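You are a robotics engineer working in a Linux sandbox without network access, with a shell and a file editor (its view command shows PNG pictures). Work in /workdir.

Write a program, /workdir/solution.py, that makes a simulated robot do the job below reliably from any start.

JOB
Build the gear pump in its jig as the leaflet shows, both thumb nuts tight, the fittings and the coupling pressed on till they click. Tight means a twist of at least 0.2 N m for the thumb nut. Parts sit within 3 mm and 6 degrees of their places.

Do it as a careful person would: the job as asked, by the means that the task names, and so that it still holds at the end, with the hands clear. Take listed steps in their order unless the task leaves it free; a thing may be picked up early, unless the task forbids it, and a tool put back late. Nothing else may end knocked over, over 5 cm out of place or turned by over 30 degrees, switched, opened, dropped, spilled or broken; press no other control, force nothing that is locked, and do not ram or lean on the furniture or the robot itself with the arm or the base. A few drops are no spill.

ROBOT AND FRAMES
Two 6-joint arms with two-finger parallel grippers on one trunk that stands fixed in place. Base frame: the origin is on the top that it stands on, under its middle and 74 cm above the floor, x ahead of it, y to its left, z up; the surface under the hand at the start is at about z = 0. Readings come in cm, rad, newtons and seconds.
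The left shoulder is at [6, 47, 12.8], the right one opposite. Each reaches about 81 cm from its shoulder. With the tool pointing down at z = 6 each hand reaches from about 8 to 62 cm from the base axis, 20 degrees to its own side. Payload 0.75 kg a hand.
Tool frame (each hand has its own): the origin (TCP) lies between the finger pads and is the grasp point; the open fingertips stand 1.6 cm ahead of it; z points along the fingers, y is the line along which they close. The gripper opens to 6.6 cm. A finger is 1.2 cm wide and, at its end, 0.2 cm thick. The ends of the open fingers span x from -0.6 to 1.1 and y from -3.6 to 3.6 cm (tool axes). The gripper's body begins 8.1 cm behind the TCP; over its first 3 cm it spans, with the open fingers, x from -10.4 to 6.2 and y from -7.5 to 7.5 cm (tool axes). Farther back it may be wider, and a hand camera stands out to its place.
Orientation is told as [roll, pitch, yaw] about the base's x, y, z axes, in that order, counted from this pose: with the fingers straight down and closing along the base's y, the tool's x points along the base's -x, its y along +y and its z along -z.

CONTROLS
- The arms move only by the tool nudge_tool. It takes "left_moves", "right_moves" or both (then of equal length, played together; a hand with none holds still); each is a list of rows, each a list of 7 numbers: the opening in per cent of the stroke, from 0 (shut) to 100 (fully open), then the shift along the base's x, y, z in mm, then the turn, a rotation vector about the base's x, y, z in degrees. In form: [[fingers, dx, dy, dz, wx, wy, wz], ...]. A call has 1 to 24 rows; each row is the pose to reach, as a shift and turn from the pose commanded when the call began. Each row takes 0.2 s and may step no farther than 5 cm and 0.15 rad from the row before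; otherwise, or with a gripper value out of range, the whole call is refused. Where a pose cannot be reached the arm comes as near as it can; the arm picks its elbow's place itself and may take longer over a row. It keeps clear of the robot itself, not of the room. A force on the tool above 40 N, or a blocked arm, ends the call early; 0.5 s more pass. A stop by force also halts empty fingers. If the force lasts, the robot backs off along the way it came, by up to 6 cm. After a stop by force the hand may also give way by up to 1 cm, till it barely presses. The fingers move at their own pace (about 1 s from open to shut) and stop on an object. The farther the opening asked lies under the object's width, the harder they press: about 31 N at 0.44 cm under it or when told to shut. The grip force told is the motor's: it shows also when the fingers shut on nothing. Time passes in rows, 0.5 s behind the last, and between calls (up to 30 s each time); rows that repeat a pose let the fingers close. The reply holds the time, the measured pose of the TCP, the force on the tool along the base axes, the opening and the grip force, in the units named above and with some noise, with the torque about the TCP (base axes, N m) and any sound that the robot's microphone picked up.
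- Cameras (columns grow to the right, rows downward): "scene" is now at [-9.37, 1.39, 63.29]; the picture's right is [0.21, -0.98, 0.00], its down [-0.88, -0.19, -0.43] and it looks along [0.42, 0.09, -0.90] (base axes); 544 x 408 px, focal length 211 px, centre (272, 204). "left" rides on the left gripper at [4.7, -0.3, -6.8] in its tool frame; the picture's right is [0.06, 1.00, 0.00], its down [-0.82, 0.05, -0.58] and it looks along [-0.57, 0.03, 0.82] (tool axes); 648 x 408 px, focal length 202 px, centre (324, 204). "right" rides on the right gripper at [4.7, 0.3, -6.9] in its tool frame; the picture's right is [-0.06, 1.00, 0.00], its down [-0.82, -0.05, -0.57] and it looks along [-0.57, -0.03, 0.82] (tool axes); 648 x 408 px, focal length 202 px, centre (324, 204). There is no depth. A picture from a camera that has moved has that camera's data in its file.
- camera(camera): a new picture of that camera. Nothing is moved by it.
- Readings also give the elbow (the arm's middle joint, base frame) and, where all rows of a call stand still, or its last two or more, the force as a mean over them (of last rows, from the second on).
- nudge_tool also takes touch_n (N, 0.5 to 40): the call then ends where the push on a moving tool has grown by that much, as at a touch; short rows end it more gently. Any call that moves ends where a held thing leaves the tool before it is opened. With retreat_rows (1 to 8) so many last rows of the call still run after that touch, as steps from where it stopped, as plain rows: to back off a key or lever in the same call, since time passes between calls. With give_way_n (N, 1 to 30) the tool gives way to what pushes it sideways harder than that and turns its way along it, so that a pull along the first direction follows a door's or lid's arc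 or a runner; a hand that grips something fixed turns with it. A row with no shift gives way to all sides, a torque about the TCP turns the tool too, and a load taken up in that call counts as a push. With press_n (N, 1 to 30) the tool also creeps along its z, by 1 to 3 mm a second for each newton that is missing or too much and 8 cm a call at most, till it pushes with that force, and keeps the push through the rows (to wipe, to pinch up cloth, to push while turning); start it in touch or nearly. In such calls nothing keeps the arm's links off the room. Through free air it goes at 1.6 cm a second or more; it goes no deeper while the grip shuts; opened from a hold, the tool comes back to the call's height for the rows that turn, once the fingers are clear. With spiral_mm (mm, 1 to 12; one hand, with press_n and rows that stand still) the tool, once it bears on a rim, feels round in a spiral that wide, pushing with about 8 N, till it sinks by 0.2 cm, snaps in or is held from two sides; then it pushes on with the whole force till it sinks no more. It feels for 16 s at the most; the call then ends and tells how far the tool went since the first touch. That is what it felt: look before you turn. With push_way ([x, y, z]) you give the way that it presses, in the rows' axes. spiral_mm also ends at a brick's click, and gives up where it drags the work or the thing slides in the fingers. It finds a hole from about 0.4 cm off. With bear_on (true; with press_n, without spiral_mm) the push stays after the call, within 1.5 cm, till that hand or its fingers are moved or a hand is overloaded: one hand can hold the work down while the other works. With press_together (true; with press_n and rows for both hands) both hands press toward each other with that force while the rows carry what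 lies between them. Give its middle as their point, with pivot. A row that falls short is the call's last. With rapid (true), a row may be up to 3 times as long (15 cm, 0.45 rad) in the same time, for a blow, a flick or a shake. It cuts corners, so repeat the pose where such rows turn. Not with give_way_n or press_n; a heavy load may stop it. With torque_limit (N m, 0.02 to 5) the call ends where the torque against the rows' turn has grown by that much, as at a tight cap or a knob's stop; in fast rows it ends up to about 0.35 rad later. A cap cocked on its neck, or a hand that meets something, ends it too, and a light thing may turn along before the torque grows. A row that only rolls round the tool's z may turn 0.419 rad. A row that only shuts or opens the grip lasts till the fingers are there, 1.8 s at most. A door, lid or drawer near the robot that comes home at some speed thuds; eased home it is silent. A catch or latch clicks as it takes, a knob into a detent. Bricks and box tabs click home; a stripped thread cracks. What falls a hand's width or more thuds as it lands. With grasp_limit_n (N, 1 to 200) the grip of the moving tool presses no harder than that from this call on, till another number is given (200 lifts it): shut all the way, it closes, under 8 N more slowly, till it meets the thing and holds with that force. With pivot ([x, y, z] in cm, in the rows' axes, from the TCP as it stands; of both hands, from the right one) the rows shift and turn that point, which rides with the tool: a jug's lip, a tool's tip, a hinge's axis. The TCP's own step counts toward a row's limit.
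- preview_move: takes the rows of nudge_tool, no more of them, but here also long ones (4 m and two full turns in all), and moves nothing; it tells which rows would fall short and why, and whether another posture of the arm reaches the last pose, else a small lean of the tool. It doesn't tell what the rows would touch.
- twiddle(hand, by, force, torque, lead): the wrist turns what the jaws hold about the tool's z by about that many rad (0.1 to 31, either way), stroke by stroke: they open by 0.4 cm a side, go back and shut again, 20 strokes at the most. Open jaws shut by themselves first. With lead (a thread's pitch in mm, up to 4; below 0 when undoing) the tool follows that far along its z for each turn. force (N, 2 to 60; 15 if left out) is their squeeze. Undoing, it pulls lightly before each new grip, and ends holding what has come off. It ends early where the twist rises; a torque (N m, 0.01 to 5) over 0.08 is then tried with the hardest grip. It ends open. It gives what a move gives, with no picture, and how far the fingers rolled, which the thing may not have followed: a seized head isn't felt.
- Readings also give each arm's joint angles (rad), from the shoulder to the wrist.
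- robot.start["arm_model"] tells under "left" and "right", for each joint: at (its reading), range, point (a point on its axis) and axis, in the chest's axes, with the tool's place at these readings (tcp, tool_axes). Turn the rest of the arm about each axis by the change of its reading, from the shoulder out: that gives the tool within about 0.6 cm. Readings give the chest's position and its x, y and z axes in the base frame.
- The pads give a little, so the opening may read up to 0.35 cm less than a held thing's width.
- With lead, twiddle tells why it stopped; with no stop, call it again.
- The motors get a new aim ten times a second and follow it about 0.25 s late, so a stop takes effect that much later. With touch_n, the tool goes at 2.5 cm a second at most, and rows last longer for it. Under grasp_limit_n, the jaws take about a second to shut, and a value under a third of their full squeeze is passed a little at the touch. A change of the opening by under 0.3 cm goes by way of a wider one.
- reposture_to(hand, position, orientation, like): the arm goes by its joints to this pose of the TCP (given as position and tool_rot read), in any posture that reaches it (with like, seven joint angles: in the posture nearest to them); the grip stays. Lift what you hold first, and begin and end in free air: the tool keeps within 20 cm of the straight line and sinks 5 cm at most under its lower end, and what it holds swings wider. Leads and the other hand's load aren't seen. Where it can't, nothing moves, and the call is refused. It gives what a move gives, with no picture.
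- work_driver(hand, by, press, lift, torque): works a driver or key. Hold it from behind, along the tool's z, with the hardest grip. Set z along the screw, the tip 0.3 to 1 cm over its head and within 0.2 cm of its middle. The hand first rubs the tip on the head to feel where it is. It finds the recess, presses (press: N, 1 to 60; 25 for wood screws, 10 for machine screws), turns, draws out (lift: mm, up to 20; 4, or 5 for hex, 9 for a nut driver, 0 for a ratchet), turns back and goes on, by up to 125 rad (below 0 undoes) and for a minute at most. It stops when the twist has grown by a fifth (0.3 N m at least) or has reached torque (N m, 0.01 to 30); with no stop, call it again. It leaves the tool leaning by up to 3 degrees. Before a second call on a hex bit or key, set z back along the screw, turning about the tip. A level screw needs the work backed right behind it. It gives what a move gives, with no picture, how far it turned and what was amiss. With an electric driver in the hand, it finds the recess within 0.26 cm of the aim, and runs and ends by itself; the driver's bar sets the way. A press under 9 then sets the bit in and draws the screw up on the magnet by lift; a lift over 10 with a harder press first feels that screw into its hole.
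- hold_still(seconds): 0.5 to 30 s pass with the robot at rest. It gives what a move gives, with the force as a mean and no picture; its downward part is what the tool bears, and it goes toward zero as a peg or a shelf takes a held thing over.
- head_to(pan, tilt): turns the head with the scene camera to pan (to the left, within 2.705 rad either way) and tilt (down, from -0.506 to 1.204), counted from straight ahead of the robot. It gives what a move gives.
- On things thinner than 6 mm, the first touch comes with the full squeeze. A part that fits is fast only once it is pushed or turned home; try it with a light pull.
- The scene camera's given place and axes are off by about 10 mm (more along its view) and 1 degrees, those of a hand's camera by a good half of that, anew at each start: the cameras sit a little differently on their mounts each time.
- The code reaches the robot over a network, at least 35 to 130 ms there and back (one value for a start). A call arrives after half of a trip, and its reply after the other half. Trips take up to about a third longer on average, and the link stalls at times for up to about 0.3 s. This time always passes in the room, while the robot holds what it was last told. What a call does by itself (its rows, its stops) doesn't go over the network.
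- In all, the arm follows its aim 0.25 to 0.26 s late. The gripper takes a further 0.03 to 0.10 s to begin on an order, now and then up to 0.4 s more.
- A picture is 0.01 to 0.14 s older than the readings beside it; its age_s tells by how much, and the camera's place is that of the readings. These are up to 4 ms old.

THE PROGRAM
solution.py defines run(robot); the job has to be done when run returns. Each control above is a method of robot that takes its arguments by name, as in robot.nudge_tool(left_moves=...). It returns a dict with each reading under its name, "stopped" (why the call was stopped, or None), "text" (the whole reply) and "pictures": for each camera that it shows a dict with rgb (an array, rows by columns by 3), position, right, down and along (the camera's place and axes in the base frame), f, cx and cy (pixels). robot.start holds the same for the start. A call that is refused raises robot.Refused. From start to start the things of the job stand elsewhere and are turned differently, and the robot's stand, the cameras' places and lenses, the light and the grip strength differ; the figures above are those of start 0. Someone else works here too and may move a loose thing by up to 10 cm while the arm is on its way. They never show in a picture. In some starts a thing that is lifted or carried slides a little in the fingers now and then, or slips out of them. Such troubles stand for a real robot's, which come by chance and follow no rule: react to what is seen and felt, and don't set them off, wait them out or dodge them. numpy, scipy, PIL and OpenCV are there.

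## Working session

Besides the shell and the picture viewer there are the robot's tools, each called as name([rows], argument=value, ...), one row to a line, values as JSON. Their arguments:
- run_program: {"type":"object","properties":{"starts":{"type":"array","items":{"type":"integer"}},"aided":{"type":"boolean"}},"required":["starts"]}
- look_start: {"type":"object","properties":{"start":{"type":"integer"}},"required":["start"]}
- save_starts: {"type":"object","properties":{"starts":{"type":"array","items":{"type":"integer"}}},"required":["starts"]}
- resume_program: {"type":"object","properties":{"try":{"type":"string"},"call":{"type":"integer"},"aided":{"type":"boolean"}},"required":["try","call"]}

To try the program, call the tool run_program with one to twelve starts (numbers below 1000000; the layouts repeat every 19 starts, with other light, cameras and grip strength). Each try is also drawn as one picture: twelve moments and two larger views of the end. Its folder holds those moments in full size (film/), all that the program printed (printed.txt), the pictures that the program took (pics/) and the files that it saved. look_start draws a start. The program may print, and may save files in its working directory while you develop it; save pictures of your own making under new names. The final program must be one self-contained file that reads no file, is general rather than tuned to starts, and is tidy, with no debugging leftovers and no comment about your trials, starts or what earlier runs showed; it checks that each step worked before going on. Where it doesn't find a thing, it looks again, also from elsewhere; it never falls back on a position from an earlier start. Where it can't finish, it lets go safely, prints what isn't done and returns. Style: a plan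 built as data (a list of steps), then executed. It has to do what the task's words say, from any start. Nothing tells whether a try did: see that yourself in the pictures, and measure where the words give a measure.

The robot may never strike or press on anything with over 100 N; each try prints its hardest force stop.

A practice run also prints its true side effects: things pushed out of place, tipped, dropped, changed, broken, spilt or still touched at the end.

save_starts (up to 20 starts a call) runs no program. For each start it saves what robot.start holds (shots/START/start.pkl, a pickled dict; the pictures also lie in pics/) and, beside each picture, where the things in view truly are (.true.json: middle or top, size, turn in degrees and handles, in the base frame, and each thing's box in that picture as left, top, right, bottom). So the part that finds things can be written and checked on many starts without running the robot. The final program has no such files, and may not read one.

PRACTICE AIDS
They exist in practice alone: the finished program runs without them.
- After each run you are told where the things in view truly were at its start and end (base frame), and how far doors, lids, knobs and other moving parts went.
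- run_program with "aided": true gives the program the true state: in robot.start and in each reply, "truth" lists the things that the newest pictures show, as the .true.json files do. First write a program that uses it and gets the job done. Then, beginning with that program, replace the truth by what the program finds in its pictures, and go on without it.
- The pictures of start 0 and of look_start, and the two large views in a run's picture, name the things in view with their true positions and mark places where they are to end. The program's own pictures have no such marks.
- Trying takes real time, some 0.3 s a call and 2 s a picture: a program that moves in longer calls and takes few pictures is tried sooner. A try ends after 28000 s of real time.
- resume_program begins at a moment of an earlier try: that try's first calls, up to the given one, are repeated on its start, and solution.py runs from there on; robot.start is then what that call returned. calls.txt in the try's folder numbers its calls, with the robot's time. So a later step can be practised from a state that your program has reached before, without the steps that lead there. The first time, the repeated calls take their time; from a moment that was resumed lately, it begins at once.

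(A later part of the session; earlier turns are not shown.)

```bash
cd /workdir; for d in runs/024*; do echo $d; tail -n 12 $d/dbg.txt | cut -c1-170; done
```

```text
runs/024_start1
  hold washer [21.7 -4.7 1.0] -> [32.0 -6.4 5.7] right 6.7 lean 0 yaws -112 -120
  c303 line [0.4 -0.3 1.8 0.4 -0.6 -0.4] z 2.76 F [0.2 1.0 4.2] w 3.78
  #91 c304 fit washer [-0.4 0.2 1.6 -0.0 -0.0 -0.6] sup 0.93 n44 merit 0.88 sd [0.2 0.3 0.7 0.3 0.3 3.9]
  c305 line [-1.2 -1.3 -2.8 -0.5 0.1 0.1] z 1.66 F [-3.0 -7.7 1.9] w 3.78
  c307 settle [-1.4 -0.7 -3.3 -0.1 -0.0 -0.1]
  c308 lower [-1.2 -1.0 -0.1 0.3 0.7 -0.1] z 1.23 F [0.3 4.0 3.1] w 3.78
  c309 shut -> 3.58 28.4N
  c311 line [0.5 -1.6 1.9 0.0 0.1 -0.1] z 2.86 F [0.0 1.3 -6.8] w 3.85
TROUBLE the fingers missed the washer
== c311 trouble cpu 45
== c314 end cpu 45
rss 614
runs/024_start2
  #38 c120 fit dowel [0.2 -0.8 -0.3 -0.1 -0.0 0.1] sup 0.93 n35 merit 1.06 sd [0.2 0.6 0.4 1.1 0.6 4.1]
  #39 c120 fit jig [-1.0 0.5 -0.7 0.0 -0.1 0.2] sup 0.98 n188
  c123 settle [0.5 -0.3 -11.2 -1.0 -0.7 0.1]
  c126 lower [0.8 -2.8 -1.1 0.1 0.3 -0.4] z 2.38 F [-0.2 -0.8 3.7] w 0.67
  c131 lower [1.4 -4.6 1.0 -0.6 0.1 -0.2] z 1.69 F [6.5 -7.5 11.1] w 0.67
  c133 line [-1.4 1.6 -5.1 0.9 0.6 -0.3] z 6.58 F [-0.1 1.4 -7.4] w 1.55
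  #40 c134 fit jig [-0.5 0.2 -0.6 0.1 0.1 -0.0] sup 0.86 n181
  #41 c134 fit dowel [0.1 0.8 -1.4 -0.2 -0.6 0.0] sup 0.86 n34 merit 1.26 sd [0.4 1.0 0.7 1.1 0.7 1.2]
TROUBLE the dowel does not sit right
== c134 trouble cpu 31
== c137 end cpu 31
rss 614
runs/024_start3
  c424 shut -> 2.58 33.0N
  c430 settle [0.1 0.5 -2.5 0.3 0.7 -0.3]
  c431 shut -> 2.58 33.5N
  c438 settle [0.2 -0.5 2.4 -0.8 -0.5 0.1]
  c439 shut -> 2.58 33.0N
  c446 settle [-0.7 1.0 -2.4 0.5 1.0 -0.1]
  c447 shut -> 2.58 32.7N
  c448 ! {'stopped': 'stopped in row 23 (left hand): the torque grew by the amount asked; the commanded pose is now the measured one'}
TROUBLE the thumb nut does not get tight
== c454 trouble cpu 56
== c457 end cpu 56
rss 614
runs/024_start5
  hold washer [11.2 -11.0 1.1] -> [26.8 -0.6 5.7] right 4.5 lean 0 yaws -93 -120
  c273 line [-0.7 0.7 -0.6 0.2 0.1 0.3] z 2.61 F [0.2 2.1 4.3] w 3.78
  #83 c274 fit washer [0.2 0.4 -0.3 -0.0 -0.0 -3.6] sup 0.72 n54 merit 1.05 sd [0.1 0.4 0.8 0.3 0.3 3.4]
  c275 line [-0.6 -0.6 -1.0 -0.5 0.1 -0.2] z 1.74 F [-0.3 -0.7 3.4] w 3.78
  c275 settle [0.6 0.6 -6.0 0.5 -0.1 0.2]
  c277 lower [0.6 -0.2 -0.2 0.1 0.1 0.1] z 1.12 F [-0.4 -1.0 3.1] w 3.78
  c278 shut -> 3.53 32.0N
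  c280 line [-0.8 -0.6 -0.0 -0.1 -0.2 0.1] z 2.60 F [-0.5 1.2 -7.4] w 3.83
TROUBLE the fingers missed the washer
== c280 trouble cpu 43
== c283 end cpu 43
rss 615
```

```bash
cd /workdir; wc -l dev/src/*.py; cat dev/src/a_geometry.py
```

```text
  233 dev/src/a_geometry.py
  227 dev/src/b_vision.py
  180 dev/src/c_parts.py
  216 dev/src/d_arm.py
  153 dev/src/e_bench.py
  185 dev/src/f_finding.py
  174 dev/src/g_handling.py
  174 dev/src/h_job.py
 1542 total
"""Build the gear pump in its jig.

Lengths are in cm and angles in rad; a pose is a 4x4 matrix. The job is the list PLAN at the
end of this file. Both arms are first calibrated by looking at their own fingers and at the jig;
each part is then found, picked, measured in the hand, fitted and checked with the hand camera.
"""
from contextlib import suppress
from dataclasses import dataclass
from functools import cached_property

import cv2
import numpy as np
from scipy.spatial import ConvexHull
from scipy.spatial.transform import Rotation

X, Y, Z = np.eye(3)
DOWN = np.diag([-1.0, 1.0, -1.0, 1.0])


class Trouble(Exception):
    """Something did not go as it should."""


class Lost(Trouble):
    """A thing is not where it was thought to be."""

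    def __init__(self, thing, how="is not where it was"):
        super().__init__(f"the {thing.kind.name} {how}")
        self.thing = thing


# ---------------------------------------------------------------- poses

def pose(shift=(0, 0, 0), turn=(0, 0, 0)):
    shift, turn = np.broadcast_arrays(np.asarray(shift, float), np.asarray(turn, float))
    T = np.zeros(shift.shape[:-1] + (4, 4))
    T[..., :3, :3] = Rotation.from_rotvec(np.array(turn.reshape(-1, 3))).as_matrix().reshape(turn.shape + (3,))
    T[..., :3, 3] = shift
    T[..., 3, 3] = 1
    return T


def about(axis, angle):
    return pose(turn=np.multiply.outer(angle, axis))


def along(axis, length):
    return pose(np.multiply.outer(length, axis))


def inv(T):
    return np.linalg.inv(T)


def origin(T):
    return T[..., :3, 3]


def carry(T, points):
    """Points (n, 3) of the frame or frames T, in the frame that T is given in."""
    return points @ np.swapaxes(T[..., :3, :3], -1, -2) + T[..., None, :3, 3]


def moved(T, change):
    """T shifted by change[:3] and turned about its own origin by change[3:], in outer axes."""
    change = np.asarray(change, float)
    result = pose(turn=change[..., 3:]) @ T
    result[..., :3, 3] = origin(T) + change[..., :3]
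    return result


def gap(A, B):
    """The change that takes A to B."""
    turn = B[..., :3, :3] @ np.swapaxes(A[..., :3, :3], -1, -2)
    turn = Rotation.from_matrix(turn.reshape(-1, 3, 3)).as_rotvec().reshape(turn.shape[:-1])
    return np.concatenate([origin(B) - origin(A), turn], -1)


def norm(v):
    return np.linalg.norm(v, axis=-1)


def unit(v):
    return v / np.maximum(norm(v), 1e-9)[..., None]


def heading(T):
    return np.arctan2(T[1, 0], T[0, 0])


def tilt(T):
    return np.arccos(np.clip(T[..., 2, 2], -1, 1))


def wrapped(angle, period=2 * np.pi):
    return (angle + period / 2) % period - period / 2


def circle(radius, z=0.0, centre=(0, 0), count=16):
    a = (np.arange(count) + 0.5) * 2 * np.pi / count
    return np.c_[centre[0] + radius * np.cos(a), centre[1] + radius * np.sin(a), np.full(count, z)]


def lattice(*axes):
    return np.stack(np.meshgrid(*axes, indexing="ij"), -1).reshape(-1, len(axes)).astype(float)


# ---------------------------------------------------------------- shapes

class Solid:
    """A convex body, as the planes that bound it."""

    def __init__(self, corners):
        self.corners = np.asarray(corners, float)
        planes = np.unique(ConvexHull(self.corners).equations.round(6), axis=0)
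        self.normals, self.offsets = planes[:, :3], planes[:, 3]

    def distance(self, points):
        return (points @ self.normals.T + self.offsets).max(-1)

    def hides(self, points, eye, margin):
        """Which of the points cannot be seen from eye for this body, grown by margin."""
        start = points @ self.normals.T + self.offsets - margin
        rate = (eye - points) @ self.normals.T
        cut = -start / np.where(np.abs(rate) < 1e-9, 1e-9, rate)
        enter = np.where(rate <= -1e-9, cut, 0).max(1)
        leave = np.where(rate > -1e-9, cut, 1).min(1)
        return np.maximum(enter, 0) < np.minimum(leave, 1)


class Shape:
    """What a thing looks like (edges) and what room it takes (solids), in its own frame.

    An edge's side is +1 where the thing is lighter than what lies beyond the edge, -1 where it
    is darker and 0 where that is not known. Edges run anticlockwise as seen from above. One with
    a rim of +1 (upper) or -1 (lower) counts only where it is an outline; it may be rounded.
    """

    def __init__(self, spacing=0.15):
        self.spacing = spacing
        self.edges = np.zeros((0, 9))
        self.walls = []
        self.solids = []

    def add(self, points, ways, side, rim, rounding):
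        ways = np.broadcast_to(ways, points.shape)
        self.edges = np.r_[self.edges, np.c_[points, ways, np.tile([side, rim, rounding], (len(points), 1))]]
        return self

    def line(self, a, b, side=0, trim=0.0, rim=0, rounding=0.0):
        a, b = np.array(a, float), np.array(b, float)
        way, length = unit(b - a), norm(b - a) - 2 * trim
        count = max(1, round(length / self.spacing))
        return self.add(a + np.outer(trim + (np.arange(count) + 0.5) * length / count, way), way, side, rim, rounding)

    def ring(self, radius, z, centre=(0, 0), side=0, rim=0, rounding=0.0):
        points = circle(radius, z, centre, max(16, round(2 * np.pi * radius / self.spacing)))
        return self.add(points, np.cross(Z, unit(points - [*centre, z])), side, rim, rounding)

    def frame(self, half_x, half_y, z, side=0, rim=0, centre=(0, 0), trim=0.5):
        corners = list(np.array([(1, -1, 0), (1, 1, 0), (-1, 1, 0), (-1, -1, 0)]) * (half_x, half_y, 0) + (*centre, z))
        for a, b in zip(corners, corners[1:] + corners[:1]):
            self.line(a, b, side, trim, rim)
        return self

    def box(self, half_x, half_y, low, high):
        self.solids.append(Solid(lattice((-half_x, half_x), (-half_y, half_y), (low, high))))
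        return self

    def post(self, radius, low, high, centre=(0, 0), rounding=0.0):
        levels = [(radius - rounding, low), (radius, low + rounding), (radius, high - rounding), (radius - rounding, high)]
        self.solids.append(Solid(np.concatenate([circle(r, z, centre) for r, z in levels])))
        return self

    def drum(self, radius, low, high, rounding=0.0, side=0, ends=(-1, 1)):
        """A post with its outline."""
        for end in ends:
            z = high - rounding if end > 0 else low + rounding
            self.ring(radius - rounding, z, side=side, rim=end, rounding=rounding)
        self.walls.append((radius, low + rounding, high - rounding, side))
        return self.post(radius, low, high, rounding=rounding)

    def join(self, other, T, edges=True):
        if edges:
            self.edges = np.r_[self.edges, np.c_[carry(T, other.edges[:, :3]), other.edges[:, 3:6] @ T[:3, :3].T, other.edges[:, 6:]]]
        self.solids += [Solid(carry(T, solid.corners)) for solid in other.solids]
        return self

    @property
    def corners(self):
        return np.concatenate([solid.corners for solid in self.solids])

    def outline(self, eye):
        """Points, directions and sides of the edges that show from eye."""
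        points, ways, sides, rims, roundings = np.split(self.edges, [3, 6, 7, 8], 1)
        sight, out = eye - points, np.cross(ways, Z)
        shown = (rims[:, 0] == 0) | (rims[:, 0] * sight[:, 2] * (sight * out).sum(1) < 0)
        bulge = unit(np.cross(ways, sight))
        bulge *= np.sign((bulge * (out + rims * Z)).sum(1, keepdims=True))
        edges = [np.c_[points + roundings * bulge, ways * np.sign(sight[:, 2:]), sides][shown]]
        toward = eye * [1, 1, 0]
        for radius, low, high, side in self.walls:
            if norm(toward) > 1.5 * radius:
                heights = np.arange(low + 0.1, high - 0.05, self.spacing)
                for sign in (1, -1):
                    out = about(Z, sign * np.arccos(radius / norm(toward)))[:3, :3] @ unit(toward)
                    edges.append(np.c_[radius * out + np.outer(heights, Z), np.tile([0, 0, sign, side], (len(heights), 1))])
        edges = np.concatenate(edges)
        for solid in self.solids:
            edges = edges[~solid.hides(edges[:, :3], eye, -0.02)]
        return edges[:, :3], edges[:, 3:6], edges[:, 6]

    def distance(self, points):
        return np.min([solid.distance(points) for solid in self.solids], 0)


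def fingers(opening):
    """Both fingers in the tool frame: the edges at their tips and what they hide."""
    shape = Shape(0.15)
    for sign in (1, -1):
        def placed(points):
            return (np.array(points) + [0, opening / 2, 0]) * [1, sign, 1]
        front, tip, heel, back = placed(FINGER_EDGE)
        for a, b, trim in ((front, tip, 0.35), (tip, heel, 0.22), (heel, back, 0.25)):
            shape.line(*(b, a)[::sign], side=-1, trim=trim)
        shape.solids += [Solid(placed(FINGER_BLADE)), Solid(placed(FINGER_ROOT))]
    return shape


FINGER_EDGE = [(1.58, 1.835, -2), (0.8, 0.05, 1.97), (-0.16, -0.01, 1.81), (-1.57, 0.385, -2)]
FINGER_BLADE = FINGER_EDGE + [(2.3, 0.75, -5.5), (2.25, 3.3, -5.5), (-2.9, 0.75, -5.5), (-2.9, 3.1, -5.5)]
FINGER_ROOT = [(1.8, 0.55, -2.9), (1.8, 2.3, -2.9), (3.3, 0.6, -4), (3.3, 2.9, -4), (3.8, 0.8, -5.2), (3.8, 3.3, -5.2),
               (3, 0.8, -9), (3, 3.3, -9), (-2.9, 0.75, -5.5), (-2.9, 3.3, -5.5), (-2.9, 0.8, -9), (-2.9, 3.3, -9)]
```

```bash
cd /workdir; cat dev/src/b_vision.py
```

```text
# ---------------------------------------------------------------- pictures

def camera_pose(picture):
    u, _, vt = np.linalg.svd(np.array([picture["right"], picture["down"], picture["along"]], float).T)
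    T = pose(picture["position"])
    T[:3, :3] = u @ vt
    return T


def ramp(values, low, high):
    return np.clip((values - low) / (high - low), 0, 1)


class View:
    """A picture, the camera's pose, and the (shape, pose) pairs that may be in the way."""

    def __init__(self, picture, camera, blockers=()):
        self.rgb = np.asarray(picture["rgb"])
        self.image = cv2.GaussianBlur(self.rgb.astype(np.float32), (0, 0), 0.7)
        self.focal = picture["f"]
        self.centre = np.array([picture["cx"], picture["cy"]]) - 0.5
        self.camera = camera
        self.blockers = list(blockers)

    @cached_property
    def paints(self):
        """How much each pixel looks like each paint, with the mat's colour as the measure."""
        pixels = self.project(lattice(np.arange(0, 50, 0.5), np.arange(-40, 40, 0.5), [0]))
        column, row = np.unique(pixels[self.inside(pixels)].astype(int), axis=0).T
        colours = self.image[row, column] + 8
        warmth = np.log(colours[:, 0] / colours[:, 2])
        colours = colours[(warmth < -0.12) & (warmth > -0.6) & (colours[:, 1] > 50)]
        mat = np.median(colours, 0) if len(colours) > 30 else np.array([110, 127, 147])
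        red, green, blue = np.moveaxis((self.image + 8) / mat * [0.865, 1, 1.155], -1, 0).astype(np.float32)
        warmth, light = np.log(red / blue), np.log((red + green + blue) / 3)
        hue, warm = (green - blue) / np.maximum(red - blue, 1e-3) + green / red, ramp(warmth, 0.17, 0.45)
        grey = ramp(warmth, -0.21, -0.11) * (1 - warm)

        def tinted(low, high):
            return warm * ramp(hue, low - 0.09, low + 0.09) * ramp(hue, high + 0.09, high - 0.09)
        return {"blue": ramp(warmth, -0.42, -0.62), "red": tinted(0, 0.78), "orange": tinted(0.78, 1.16),
                "bronze": tinted(1.13, 1.43), "brass": tinted(1.4, 2.1), "steel": grey * ramp(light, -0.6, -0.25),
                "white": grey * ramp(light, 0.05, 0.35), "black": ramp(light, -0.45, -0.8) * (1 - warm) * ramp(warmth, -0.45, -0.3),
                "mat": ramp(np.abs(warmth + 0.29), 0.17, 0.08)}

    @cached_property
    def grain(self):
        """For each pixel, the way that the colour changes (as twice its angle), nearly full from a faint edge on."""
        across, down = (cv2.Sobel(self.image, -1, *order, scale=1 / 8) for order in ((1, 0), (0, 1)))
        grain = np.stack([(across ** 2 - down ** 2).sum(2), 2 * (across * down).sum(2)], -1)
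        return grain / (norm(grain)[..., None] + FAINT ** 2)

    def covered(self, things, margin):
        """The pixels that these (shape, pose) pairs cover, grown by a margin in pixels."""
        mask = np.zeros(self.image.shape[:2], np.uint8)
        for shape, T in things:
            for solid in shape.solids:
                local = carry(inv(self.camera) @ T, solid.corners)
                ahead, behind = local[local[:, 2] > 0.5], local[local[:, 2] <= 0.5]
                shares = (ahead[:, None, 2:] - 0.5) / (ahead[:, None, 2:] - behind[:, 2:])
                local = np.r_[ahead, (ahead[:, None] + shares * (behind - ahead[:, None])).reshape(-1, 3)]
                if len(local):
                    cv2.fillConvexPoly(mask, cv2.convexHull(np.rint(self.project(carry(self.camera, local))).astype(np.int32)), 1)
        return cv2.dilate(mask, np.ones((2 * margin + 1,) * 2, np.uint8)) > 0

    def project(self, points):
        local = (points - origin(self.camera)) @ self.camera[:3, :3]
        return local[..., :2] / np.maximum(local[..., 2:], 0.1) * self.focal + self.centre

    def inside(self, pixels, border=4):
        return ((pixels > border) & (pixels < np.array(self.image.shape[1::-1]) - 1 - border)).all(-1)

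    def sees(self, points, others=()):
        clear = self.inside(self.project(points))
        for shape, T in [*self.blockers, *others]:
            back = inv(T)
            local, eye = carry(back, points), origin(back @ self.camera)
            for solid in shape.solids:
                clear &= ~solid.hides(local, eye, 0.04)
        return clear

    def read(self, image, pixels):
        """The image's nearest values at any array of pixels; 0 outside of it."""
        column, row = np.moveaxis(np.rint(pixels).astype(int), -1, 0)
        height, width = image.shape[:2]
        inside = self.inside(pixels, 0)
        return image[row.clip(0, height - 1), column.clip(0, width - 1)] * (inside if image.ndim == 2 else inside[..., None])

    def trace(self, T, points, ways):
        """Edge points as pixels, with their outward normals and how much of their length shows."""
        pixels = self.project(carry(T, points))
        tangents = self.project(carry(T, points + 0.01 * ways)) - pixels
        lengths = norm(tangents)
        return pixels, unit(tangents)[..., ::-1] * [-1, 1], lengths / lengths.max(-1, keepdims=True).clip(1e-9)

    def match(self, shape, T, reach, others=()):
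        """For each edge point in sight: the point, the nearest edge in the picture, its normal, strength and share."""
        points, ways, sides = shape.outline(origin(inv(T) @ self.camera))
        clear = self.sees(carry(T, points), others)
        points, ways, sides = points[clear], ways[clear], sides[clear]
        if not len(points):
            return points, np.zeros((0, 2)), np.zeros((0, 2)), np.zeros(0), np.zeros(0)
        pixels, normals, shares = self.trace(T, points, ways)
        steps = np.arange(-reach - 1, reach + 1.01, 0.5)
        grid = (pixels[:, None] + normals[:, None] * steps[:, None]).astype(np.float32)
        profile = cv2.remap(self.image, grid[..., 0], grid[..., 1], cv2.INTER_CUBIC, borderMode=cv2.BORDER_REPLICATE)
        change = profile[:, 2:] - profile[:, :-2]
        slope = norm(change) * (change.sum(2) * sides[:, None] <= 0)
        middle, steps = slope[:, 1:-1], steps[2:-2]
        peaks = middle * (middle >= slope[:, :-2]) * (middle >= slope[:, 2:])
        rows, best = np.arange(len(points)), np.argmax(np.sqrt(peaks) * np.exp(-0.5 * (steps / reach) ** 2), 1)
        a, b, c = (slope[rows, best + k] for k in range(3))
        offsets = steps[best] + 0.5 * np.clip(0.5 * (a - c) / np.minimum(a - 2 * b + c, -1e-6), -1, 1)
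        offsets += GLARE * change[rows, best + 1].sum(1) / np.maximum(b * 3 ** 0.5, 1e-6)
        return points, pixels + normals * offsets[:, None], normals, peaks[rows, best], shares


GLARE = 0.15        # pixels by which a light face seems to reach beyond its edge
SWELL = 0.2         # pixels by which all edges of a thing may seem to lie farther out or in
FAINT = 5.0         # the weakest change of colour per pixel that counts as an edge


@dataclass
class Fit:
    pose: np.ndarray
    covariance: np.ndarray
    information: np.ndarray     # what the edges alone tell of the pose
    support: float              # the share of the edges in sight that were found in place
    count: int                  # how many edge points were in sight


def spread(shift, turn, axes=np.eye(4)):
    """The covariance of a pose, from standard deviations along and about the given axes."""
    return turned(np.diag(np.r_[np.broadcast_to(shift, 3), np.broadcast_to(turn, 3)] ** 2), axes)


def turned(covariance, T):
    """The covariance of a pose given in T's axes, in the axes that T is given in."""
    R = np.kron(np.eye(2), T[:3, :3])
    return R @ covariance @ R.T


def fit(views, shape, expected, covariance, start=None, reaches=(4, 3, 2, 1.5), others=()):
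    """The pose near the expected one at which the shape's edges lie on those in the pictures."""
    T, prior = expected if start is None else start, inv(covariance)
    for reach in reaches:
        matches = [view.match(shape, T, reach, others) for view in views]
        strength, lengths = (np.concatenate([match[k] for match in matches]) for k in (3, 4))
        swell = 0.0
        for scale in (reach / 2, reach / 3, reach / 4):
            misses, slopes = [], []
            for view, (points, pixels, normals, *_) in zip(views, matches):
                world = carry(T, points)
                local = carry(inv(view.camera), world)
                depth = np.maximum(local[:, 2:], 0.1)
                pull = np.c_[normals, -(normals * local[:, :2] / depth).sum(1)] * view.focal / depth
                pull = pull @ view.camera[:3, :3].T
                misses.append(((pixels - view.project(world)) * normals).sum(1))
                slopes.append(np.c_[pull, np.cross(world - origin(T), pull)])
            misses, slopes = np.concatenate(misses), np.concatenate(slopes)
            weights = (strength > FAINT) * np.minimum(strength / 20, 1) * lengths / (1 + ((misses - swell) / scale) ** 2) / 0.6 ** 2
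            shares = weights / (weights.sum() + SWELL ** -2)
            weighted = (slopes - shares @ slopes).T * weights
            information = weighted @ slopes
            step = np.linalg.solve(information + prior, weighted @ misses + prior @ gap(T, expected))
            T, swell = moved(T, step), shares @ (misses - slopes @ step)
    found = (strength > FAINT) & (np.abs(misses) < 0.7)
    return Fit(T, inv(information + prior), information, found @ lengths / max(lengths.sum(), 1e-9), len(found))


def climb(score, expected, covariance, count=400):
    """The pose that scores best, by ever narrower sampling round the expected one."""
    random, root = np.random.default_rng(0), np.linalg.cholesky(covariance)
    best = np.zeros((1, 6))
    for width, size in ((1.2, count), (0.5, count // 2), (0.25, 300), (0.12, 200), (0.06, 100)):
        draws = np.r_[best, best[random.integers(len(best), size=size)] + random.normal(size=(size, 6)) * width]
        scores = score(moved(expected, draws @ root.T)) - 0.004 * (draws ** 2).sum(1)
        best = draws[np.argsort(-scores)[:8]]
    return moved(expected, root @ best[0])


def contrast(view, shape, T, width):
    """A score for poses near T: how far the edges with a known side show it, that many pixels out."""
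    points, ways, sides = shape.outline(origin(inv(T) @ view.camera))
    chosen = np.flatnonzero(view.sees(carry(T, points)) & (sides != 0))
    chosen = chosen[::max(1, len(chosen) // 120)]
    points, ways, sides = points[chosen], ways[chosen], sides[chosen]
    light = cv2.GaussianBlur(np.log(view.image.sum(2) + 30), (0, 0), width / 2)

    def score(poses):
        pixels, normals, _ = view.trace(poses, points, ways)
        out = normals * width
        steps = (view.read(light, pixels - out) - view.read(light, pixels + out)) * view.inside(pixels, width + 1)
        return np.clip(steps * sides, -0.5, 0.5).sum(-1) / max(len(points), 1)
    return score


def likeness(view, kind, T, blur, others=()):
    """A score for poses near T: how well the picture's edges and paints agree with the kind's."""
    points, ways, _ = kind.shape.outline(origin(inv(T) @ view.camera))
    chosen = np.flatnonzero(view.sees(carry(T, points), others))
    chosen = chosen[np.random.default_rng(0).permutation(len(chosen))[:90]]
    points, ways, grain = points[chosen], ways[chosen], cv2.GaussianBlur(view.grain, (0, 0), blur)
    marks = [(paint, spots[view.sees(carry(T, spots), others)], weight) for paint, spots, weight in kind.marks]

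    def score(poses):
        total = np.zeros(len(poses))
        if len(points):
            pixels, normals, lengths = view.trace(poses, points, ways)
            doubled = np.stack([normals[..., 0] ** 2 - normals[..., 1] ** 2, 2 * normals[..., 0] * normals[..., 1]], -1)
            total += ((view.read(grain, pixels) * doubled).sum(-1) * lengths).sum(-1) / lengths.sum(-1)
        for paint, spots, weight in marks:
            if len(spots):
                total += (0.6 if weight > 0 else 0.3) * weight * view.read(view.paints[paint], view.project(carry(poses, spots))).mean(-1)
        return total
    return score


def recognise(view, kind, expected, covariance, others=()):
    """Search for a thing round its expected pose. Returns its fit and how like it the picture is there."""
    reach = np.sqrt(covariance[:3, :3].trace()) * view.focal / norm(origin(expected) - origin(view.camera))
    score = likeness(view, kind, expected, np.clip(reach / 6, 1, 2.5), others)
    start = climb(score, expected, covariance, int(np.clip(150 * reach, 400, 2000)))
    found = fit([view], kind.shape, expected, covariance, start, (3, 2, 1.5), others)
    return found, likeness(view, kind, found.pose, 0.8, others)(found.pose[None])[0]
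```

```bash
cd /workdir; cat dev/src/c_parts.py
```

```text
# ---------------------------------------------------------------- the things on the bench

STUDS = [(0, 5.4), (0, -5.4)]
DOWEL_HOLES = [(1.6, 3.9), (1.6, -3.9)]
DRIVE_HOLE, IDLER_HOLE = (0, 1.52), (0, -1.52)
INLET_PORT, OUTLET_PORT = (-1.8, 0), (1.8, 0)
PLATE_TOP, BASE_TOP, HOUSING_TOP, COVER_TOP, STUD_TOP = 0.8, 3.0, 4.5, 5.7, 6.7
TOOTH = np.pi / 6


def jig_shape():
    """The jig with the pump's base in it. The dowel holes lie toward x."""
    shape = Shape(0.3).box(5, 11, 0, PLATE_TOP).box(2.7, 6.7, PLATE_TOP, BASE_TOP)
    shape.frame(5, 11, PLATE_TOP, side=-1, rim=1).frame(5, 11, 0, side=-1).frame(2.7, 6.7, BASE_TOP, side=1)
    for centre in STUDS:
        shape.post(0.42, BASE_TOP, STUD_TOP, centre)
    for centre in DOWEL_HOLES:
        shape.ring(0.49, BASE_TOP, centre, side=-1)
    for centre in (DRIVE_HOLE, IDLER_HOLE):
        shape.ring(0.59, BASE_TOP, centre, side=-1)
    return shape


def gear_shape(low):
    shape, top = Shape().post(1.75, low, low + 1.4), low + 1.4
    flank = np.array([(1.14, -0.17, top), (1.45, -0.18, top), (1.75, -0.05, top)])
    corners = carry(about(Z, TOOTH * np.arange(12)), np.r_[flank, flank[::-1] * [1, -1, 1]]).reshape(-1, 3)
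    for index in range(72):
        if index % 6 != 2:
            shape.line(corners[index - 72], corners[index - 71], side=1)
    return shape


def plate_shape(height):
    shape = Shape(0.2).box(2.7, 6.7, 0, height).frame(2.7, 6.7, height).frame(2.7, 6.7, 0)
    for centres, radius in ((STUDS, 0.53), (DOWEL_HOLES, 0.49)):
        for centre in centres:
            shape.ring(radius, height, centre)
    return shape


def housing_shape():
    shape = plate_shape(1.5)
    for centre in (DRIVE_HOLE, IDLER_HOLE):
        rim = Shape(0.2).ring(1.82, 1.5, centre).edges
        shape.edges = np.r_[shape.edges, rim[rim[:, 1] * centre[1] > 0.6]]
    return shape


def cover_shape():
    return plate_shape(1.2).ring(0.87, 1.2, DRIVE_HOLE).ring(0.59, 1.2, IDLER_HOLE).ring(0.56, 1.2, INLET_PORT)


def fitting_shape(stub):
    return Shape().drum(0.65, 0.8, 3.1, 0.18).drum(stub, 0, 0.9, 0.05, ends=[-1]).ring(0.42, 3.1)


def collar_shape(radius, neck, height, hole):
    shape = Shape().drum(radius, neck, height, 0.05, ends=[-1]).drum(0.8, 0, neck + 0.1, 0.05, ends=[-1])
    return shape.ring(radius - 0.02, height).ring(hole, height, side=-1)


def rest_shape():
    shape, rib = Shape().box(4.5, 1.8, 0, 0.4).frame(4.5, 1.8, 0.4, side=1), Shape().box(0.6, 1.8, 0, 1.2)
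    return shape.join(rib, pose(2.6 * X)).join(rib, pose(-2.6 * X))


def hull(corners):
    shape = Shape()
    shape.solids.append(Solid(corners))
    return shape


def hand_points(opening):
    """Points all over the gripper, in the tool frame."""
    points = [lattice((-3.2, 0, 3.2), np.linspace(-7.5, 7.5, 7), (-8.1, -11.5)),
              lattice((3.5, 6.3), (-1.3, 1.3), (-5.8, -8.5)),
              lattice((-10.4, -8, -5), (-2.5, 0, 2.5), (-10, -12.5, -15)),
              circle(3.5, -16, count=8), circle(3.5, -21, count=8)]
    for z in (1.85, 1.4, 0.9, 0.3, -0.4, -1.2, -2, -3, -4, -5.5):
        back, front, inner, outer = (np.interp(-z, (-1.9, 2, 4, 5.5), values) for values in (
            (-0.2, -1.6, -2.3, -2.9), (0.8, 1.6, 3.3, 3.8), (0, 0.4, 0.6, 0.75), (0.2, 1.85, 2.8, 3.3)))
        sides = opening / 2 + np.linspace(inner, outer, 2 if z > 0 else 3)
        points.append(lattice(np.linspace(back, front, 4), np.r_[sides, -sides], [z]))
    return np.concatenate(points)


def clearance(poses, points, obstacles, enough=4.0):
    """For each pose, how far the points that it carries stay from the (shape, pose) obstacles."""
    world = carry(poses, points)
    least = np.full(world.shape[:-1], float(enough))
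    for shape, T in obstacles:
        corners = carry(T, shape.corners)
        near = ((world > corners.min(0) - enough) & (world < corners.max(0) + enough)).all(-1)
        if near.any():
            least[near] = np.minimum(least[near], shape.distance(carry(inv(T), world[near])))
    return least.min(-1)


def round_marks(paint, z, inner, outer):
    """Paint that shows on these circles, and not on those."""
    return [(paint, np.concatenate([circle(radius, z, count=12) for radius in radii]), weight)
            for radii, weight in ((inner, 1), (outer, -1))]


def border(half_x, half_y, z, centre=(0, 0)):
    return Shape(min(half_x, half_y, 2) / 2).frame(half_x, half_y, z, centre=centre, trim=0).edges[:, :3]


def box_marks(paint, half_x, half_y, z, weight=1.0):
    return [(paint, border(half_x - 0.5, half_y - 0.5, z), weight), (paint, border(half_x + 0.8, half_y + 0.8, z), -weight)]


@dataclass(eq=False)
class Kind:
    """A sort of thing. Its frame has its origin under its middle and z up, as it is fitted."""
    name: str
    shape: Shape
    marks: list                 # (paint, points at one height, weight)
    turns: int = 24             # in how many ways round it is the same; 24 if it is round
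    width: float = 0.0          # between the fingers
    grip: float = 0.0           # how high on it they pinch
    bearings: tuple = (0,)      # how the tool may be turned to it about z
    steepest: float = 0.53      # how far the tool may lean
    pinch: tuple = (0.3, 0, 1.55)   # where the fingers hold it, in the tool frame

    def __post_init__(self):
        self.pinch = np.array(self.pinch)
        self.height = self.shape.corners[:, 2].max()
        self.spins = about(Z, np.arange(self.turns) * 2 * np.pi / self.turns)
        self.round = self.turns == 24
        self.middle = np.array([0, 0, self.height / 2])

    def rests(self):
        """The poses other than upright in which it can lie on the bench, with its middle over the origin."""
        corners = self.shape.corners
        radii = norm(corners[:, :2])
        outline = ConvexHull(np.c_[np.r_[radii, -radii], np.tile(corners[:, 2], 2)])
        lengths = norm(np.diff(outline.points[outline.simplices], axis=1))[:, 0]
        angles = {round(np.arctan2(out, -up), 1) for (out, up, _), length in zip(outline.equations, lengths) if out > -0.01 and length > 0.9}
        poses = [about(Y, min(angle, np.pi) if angle < 3.05 else np.pi) @ pose(-self.middle) for angle in sorted(angles) if angle > 0.1]
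        return [pose(-carry(T, corners)[:, 2].min() * Z) @ T for T in poses]


@dataclass(eq=False)
class Thing:
    kind: Kind
    pose: np.ndarray            # on the bench, or in the tool frame while it is held
    doubt: np.ndarray           # the covariance of that pose
    fitted: bool = False


MAST = hull(np.r_[circle(2.8, 12), circle(2.8, 50, (-10, 0))]).post(5.5, 0, 3).post(4.3, 0, 14)
ARM_FOOT = Shape().post(12, 0, 2.5).post(8, 0, 16)
JIG = jig_shape()
STAND = Kind("jig", JIG, box_marks("black", 5, 11, PLATE_TOP, 0.7) + box_marks("steel", 2.7, 6.7, BASE_TOP, 0.3), 2)
LEAFLET = Kind("leaflet", hull(np.r_[lattice((0, 19.3), (-21, 21), [0]), lattice([13.4], (-21, 21), [26.5])]),
               [("steel", lattice([1], range(-20, 21), [2]), 0.6), ("steel", lattice([1], (-23, -22, 22, 23), [2]), -0.1),
                ("mat", lattice([-1], range(-20, 21), [0]), 0.4)], 1)
CARTON = Kind("carton", Shape().box(7, 10, 0, 11), box_marks("bronze", 7, 10, 11), 2)
SHAFT_BLOCK = Kind("shaft block", Shape().box(8.8, 2.3, 0, 1.8).frame(8.8, 2.3, 1.8, side=1), box_marks("white", 8.8, 2.3, 1.8), 2)
FITTING_BLOCK = Kind("fitting block", Shape().box(7, 2.3, 0, 1.8).frame(7, 2.3, 1.8, side=1), box_marks("white", 7, 2.3, 1.8), 2)
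REST = Kind("ribbed rest", rest_shape(), box_marks("white", 4.5, 1.8, 0.5), 2)

CROSSWISE = (np.pi / 2, -np.pi / 2)
LABELS = [("red", border(0.3, 0.6, 1.2, (1.8, -1.9)), 0.5), ("blue", border(0.3, 0.5, 1.2, (-1.8, -1.8)), 0.3)]
AXLE = Kind("idler axle", Shape().drum(0.5, 0, 3.8, 0.15).ring(0.38, 3.79, side=1), round_marks("steel", 3.8, [0.2], [1.1]), 24, 1.0, 2.7)
DOWEL = Kind("dowel", Shape().drum(0.4, 0, 3.6, 0.12, side=-1), round_marks("black", 3.2, [0.2], [1.1]), 24, 0.8, 2.6)
DRIVE_GEAR = Kind("drive gear", gear_shape(1.1).drum(0.5, 0, 6.2, 0.15), round_marks("steel", 2.5, [0.8, 1.1], [2.3]), 12, 1.0, 4.6, (0, TOOTH / 2))
IDLER_GEAR = Kind("idler gear", gear_shape(0).ring(0.52, 1.4, side=-1), round_marks("bronze", 1.4, [0.9, 1.3], [2.3]), 12, 3.4, 0.7, (TOOTH / 2,), 0.36)
HOUSING = Kind("housing", housing_shape(), box_marks("blue", 2.7, 6.7, 1.5), 1, 5.4, 0.75, CROSSWISE)
COVER = Kind("cover", cover_shape(), box_marks("steel", 2.7, 6.7, 1.2, 0.6) + LABELS, 1, 5.4, 0.6, CROSSWISE)
WASHER = Kind("washer", Shape().drum(1.0, 0, 0.3, 0.05).ring(0.46, 0.3), round_marks("steel", 0.3, [0.75], [1.5]), 24, 2.0, 0.1, steepest=0.36)
BUSH = Kind("bush", collar_shape(1.1, 1.0, 2.0, 0.52), round_marks("bronze", 2.0, [0.8], [1.8]), 24, 2.2, 1.5)
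NUT = Kind("thumb nut", collar_shape(1.33, 1.2, 2.4, 0.44), round_marks("brass", 2.4, [0.9], [2.0]), 24, 2.66, 1.8, steepest=0.05, pinch=(0, 0, 1.1))
INLET = Kind("inlet fitting", fitting_shape(0.49), round_marks("blue", 2.3, [0.45], [1.4]), 24, 1.3, 2.2)
OUTLET = Kind("outlet fitting", fitting_shape(0.39), round_marks("red", 2.3, [0.45], [1.4]), 24, 1.3, 2.2)
COUPLING = Kind("coupling", Shape().drum(1.24, 0, 3.0, 0.09), round_marks("orange", 3.0, [0.4, 0.9], [2.0]), 24, 2.5, 2.2)
```

```bash
cd /workdir; cat dev/src/d_arm.py
```

```text
# ---------------------------------------------------------------- an arm

JOINT_LOW = np.array([-2.9, -1.2, 0.5, -2.0, 0.35, -2.95])
JOINT_HIGH = np.array([2.9, 1.35, 2.75, 2.0, 2.14, 2.95])
STIFFNESS = np.array([290, 290, 400, 40, 40, 40])    # N m per rad
ERROR_SPREAD = np.r_[[0.04] * 6, [0.25] * 3, [0.01] * 3, [0.08] * 3, [0.006] * 3]
STROKE = 6.6


class Arm:
    """One arm with its gripper and camera.

    Joint values are: heading, upper arm, elbow, forearm roll, wrist pitch, tool roll, as read.
    `errors` (joint zeros, shoulder pose, tool pose) turn these into the true pose of the tool.
    """

    def __init__(self, robot, side):
        self.robot, self.side = robot, side
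        model = robot.start["arm_model"][side]
        points = np.array(model["point"] + [model["tcp"]])[[1, 3, 5, 7]]
        self.shoulder = points[0] + robot.start["chest position"]
        self.links = norm(np.diff(points, axis=0))
        self.errors, self.offsets = np.zeros(18), [np.zeros(6)]
        self.grip, self.load, self.heard = 100.0, None, ""
        self.take(robot.start)
        self.lose_aim()
        self.lens = robot.start["pictures"][side]
        self.told_mount = inv(self.told) @ camera_pose(self.lens)
        self.mount = self.told_mount

    def chain(self, q):
        a, b, c, d, e, f = np.moveaxis(q, -1, 0)
        upper, fore, hand = (along(Z, length) for length in self.links)
        return (pose(self.shoulder) @ about(Z, a) @ about(Y, b) @ upper @ about(Y, c) @ fore
                @ about(Z, d) @ about(Y, e) @ about(Z, f) @ hand)

    def unchain(self, T):
        upper, fore, hand = self.links
        wrist = origin(T) - hand * T[..., :3, 2] - self.shoulder
        a = np.arctan2(wrist[..., 1], wrist[..., 0])
        c = np.arccos(np.clip((norm(wrist) ** 2 - upper ** 2 - fore ** 2) / (2 * upper * fore), -1, 1))
        b = np.arctan2(norm(wrist[..., :2]), wrist[..., 2]) - np.arctan2(fore * np.sin(c), upper + fore * np.cos(c))
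        M = about(Y, -b - c) @ about(Z, -a) @ T
        return np.stack([a, b, c, np.arctan2(M[..., 1, 2], M[..., 0, 2]), tilt(M), np.arctan2(M[..., 2, 1], -M[..., 2, 0])], -1)

    def footing(self, errors):
        return pose(self.shoulder + errors[6:9], errors[9:12]) @ pose(-self.shoulder)

    def tool_at(self, q, errors=None):
        errors = self.errors if errors is None else errors
        return self.footing(errors) @ self.chain(q + errors[:6]) @ pose(errors[12:15], errors[15:])

    def joints_for(self, T):
        errors = self.errors
        return self.unchain(inv(self.footing(errors)) @ T @ inv(pose(errors[12:15], errors[15:]))) - errors[:6]

    def room(self, q):
        """How far the joints stay from their limits; below 0 where the arm cannot go."""
        room = np.minimum(q - JOINT_LOW, JOINT_HIGH - q).min(-1)
        return np.minimum(room, q[..., 2] + self.errors[2] - 0.4)

    def friction(self, q):
        """How far each joint's aim leads it before it moves; the shoulder's grows with the reach."""
        reach = self.links[0] * np.sin(q[1]) + self.links[1] * np.sin(q[1] + q[2])
        return np.array([2.5, np.interp(reach, (16, 38, 56), (9, 18, 21)), 5, 2.5, 3.5, 3]) * 1e-3

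    @property
    def tool(self):
        return self.tool_at(self.joints)

    def take(self, reply):
        T = pose(reply[self.side + "_position"])
        T[:3, :3] = Rotation.from_euler("xyz", reply[self.side + "_tool_rot"]).as_matrix()
        self.told = T @ DOWN
        self.joints = self.unchain(self.told @ moved(pose(), np.median(self.offsets, 0)))
        self.opening = reply[self.side + "_gripper_width"]
        self.heard += str(reply.get("heard") or "")
        self.reply = reply

    def lose_aim(self):
        self.aim, self.ways, self.aim_known = self.joints, np.zeros(6), False

    def fix_aim(self):
        """In free air, command the pose that is read, so that the aim of the joints is known again."""
        if not self.aim_known:
            self.lose_aim()
            position, orientation = (list(self.reply[self.side + key]) for key in ("_position", "_tool_rot"))
            with suppress(self.robot.Refused):
                self.take(self.robot.reposture_to(hand=self.side, position=position, orientation=orientation))
                self.aim_known = True

    def send(self, aims, **options):
        """Aim the joints at these values in turn. False if the move is cut short."""
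        rows = gap(self.chain(self.aim), self.chain(aims))
        rows = [[float(self.grip), *(10 * row[:3]).tolist(), *np.degrees(row[3:]).tolist()] for row in rows]
        self.take(self.robot.nudge_tool(**{self.side + "_moves": rows}, **options))
        self.aim, whole = aims[-1], not self.reply["stopped"] and not any("out of reach" in key for key in self.reply)
        if not whole:
            self.lose_aim()
        if self.load and self.grip == 0 and self.opening < self.load.kind.width - 0.7:
            raise Lost(self.load, "has left the fingers")
        return whole

    def follow(self, path, **options):
        """Go through these joint values, leading each joint by its friction. False if cut short."""
        ways, mark, aims = self.ways, self.joints, [self.aim]
        lead = self.aim - mark - ways * self.friction(mark)
        for q in path:
            going = np.abs(q - mark) > 0.0008
            ways, mark = np.where(going, np.sign(q - mark), ways), np.where(going, q, mark)
            aim = q + lead + ways * self.friction(q)
            step = gap(self.chain(aims[-1]), self.chain(aim))
            aims += list(np.linspace(aims[-1], aim, int(max(norm(step[:3]) / 4.6, norm(step[3:]) / 0.14)) + 2)[1:])
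        self.ways = ways
        return all(self.send(np.array(aims[first:first + 24]), **options) for first in range(1, len(aims), 24))

    def swing(self, *goals):
        """Go by the joints through these values, easing into the last."""
        path, start = [], self.joints
        for goal in goals:
            poses = self.chain(np.linspace(start, goal, 9))
            steps = gap(poses[:-1], poses[1:])
            count = int(8 * max(norm(steps[:, :3]).max() / 4.2, norm(steps[:, 3:]).max() / 0.13)) + 1
            path += list(np.linspace(start, goal, count + 1)[1:])
            start = goal
        last = path[-2] if len(path) > 1 else self.joints
        return self.follow(path[:-1] + [last + share * (start - last) for share in (0.65, 0.9, 1)])

    def line(self, goal, pace=1.5, **options):
        """Go straight to this true pose, by at most pace per row."""
        start = self.tool
        change = gap(start, goal)
        count = int(max(norm(change[:3]) / pace, norm(change[3:]) / 0.1)) + 1
        shares = np.r_[np.arange(1, count), count - 0.3, count] / count
        return self.follow(self.joints_for(moved(start, np.outer(shares, change))), **options)

    def trim(self, goal, point, within, drop=0.0):
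        """Bring a point of the tool over where goal has it, and down by drop, by the joints that can be trusted with it."""
        spot, scale = pose(point), 1 / np.array([within, within, 0.1 if drop else 0.3, 0.015, 0.015, 0.012])
        here, choices = self.tool @ spot, lattice(*[(0, 1)] * 6)[1:]
        wanted = (gap(here, goal @ spot) * [1, 1, 0, 1, 1, 1] - np.r_[drop * Z, 0, 0, 0]) * scale
        slopes = (gap(here, self.tool_at(self.joints + 1e-4 * np.eye(6)) @ spot) / 1e-4 * scale).T
        steps = np.linalg.pinv(slopes * choices[:, None]) @ wanted
        ways = np.where((np.arange(6) == 1) & (drop > 0), 1, self.ways)
        doubt = choices * (0.001 + 0.4 * self.friction(self.joints) * np.abs(np.sign(steps) - ways))
        cost = ((steps @ slopes.T - wanted) ** 2).sum(1) + doubt ** 2 @ (slopes ** 2).sum(0)
        shares = (0.35, 0.7, 0.92, 1) if drop > 0.35 else (0.7, 1)
        return self.follow(self.joints + np.outer(shares, steps[np.argmin(cost)]))

    def settle(self, goal, point, within=0.05, tries=3):
        """Trim till a point of the tool is over where goal has it. Returns its miss."""
        for attempt in range(tries + 1):
            miss = gap(self.tool @ pose(point), goal @ pose(point))
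            if attempt == tries or max(norm(miss[:2]) / within, norm(miss[3:]) / 0.016) < 1:
                return miss
            self.trim(goal, point, within)

    def lower(self, goal, point, stride=0.7, steer=True, push=0.55):
        """Go down to goal in steps, or till the aim is that far beyond what holds the tool up.

        Returns how far above goal the point stays. Without steer the tool keeps its own line.
        """
        def height():
            return gap(goal @ pose(point), self.tool @ pose(point))[2]
        rest, owed, left = self.aim - self.joints, 0.0, height()
        while left > 0.08 and owed < push:
            step = 0.3 if owed else min(left, stride)
            going = self.trim(goal if steer and not owed else self.tool, point, 0.05, step)
            progress, left = left - height(), height()
            if not going:
                return left
            owed = owed + step - progress if progress < 0.5 * step else 0.0
            rest = rest if owed else self.aim - self.joints
        if owed:
            self.shove(self.joints + rest - self.aim)
        return left

    def roll(self, goal, angle, **options):
        """Go to the place of goal while the tool rolls to that angle of its joint."""
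        joints = self.joints_for(goal)
        joints = self.joints_for(goal @ about(Z, angle - joints[5]))
        return self.follow(np.linspace(self.joints, joints, int(abs(angle - self.joints[5]) / 0.135) + 2)[1:], **options)

    def shove(self, change):
        """Move the aim by this change of the joints, whether or not the arm can follow."""
        return self.send(self.aim + np.outer((0.5, 1), change))

    def bend(self, force, point):
        """How far the aim must lead the joints for a point of the tool to press down with that force."""
        heights = origin(self.tool_at(self.joints + 1e-4 * np.eye(7, 6)) @ pose(point))[:, 2]
        return -force * (heights[:6] - heights[6]) / 1e-2 / STIFFNESS

    def set_opening(self, width):
        self.grip = float(np.clip(100 * width / STROKE, 0, 100))
        self.shove(np.zeros(6))

    def look(self):
        picture = self.robot.camera(camera=self.side)["pictures"][self.side]
        told = camera_pose(picture) @ inv(self.told_mount)
        self.offsets.append(gap(pose(), inv(self.told) @ told))
        self.joints = self.unchain(told)
        view = View(picture, self.tool @ self.mount, [(fingers(self.opening), self.tool)])
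        view.joints = self.joints
        return view

    def find_mount(self, pictures):
        """Learn where the camera truly sits from pictures of the open fingers."""
        views, shape = [View(picture, self.told_mount) for picture in pictures], fingers(STROKE)
        shape.solids, covariance = [], spread((0.45, 0.4, 0.6), 0.007)
        scores = [contrast(view, shape, pose(), 2.5) for view in views]
        start = climb(lambda poses: np.mean([score(poses) for score in scores], 0), pose(), covariance)
        found = fit(views, shape, pose(), covariance, start, (6, 4, 3, 2, 1.5))
        self.mount = inv(found.pose) @ self.told_mount
        return found.support > 0.6
```

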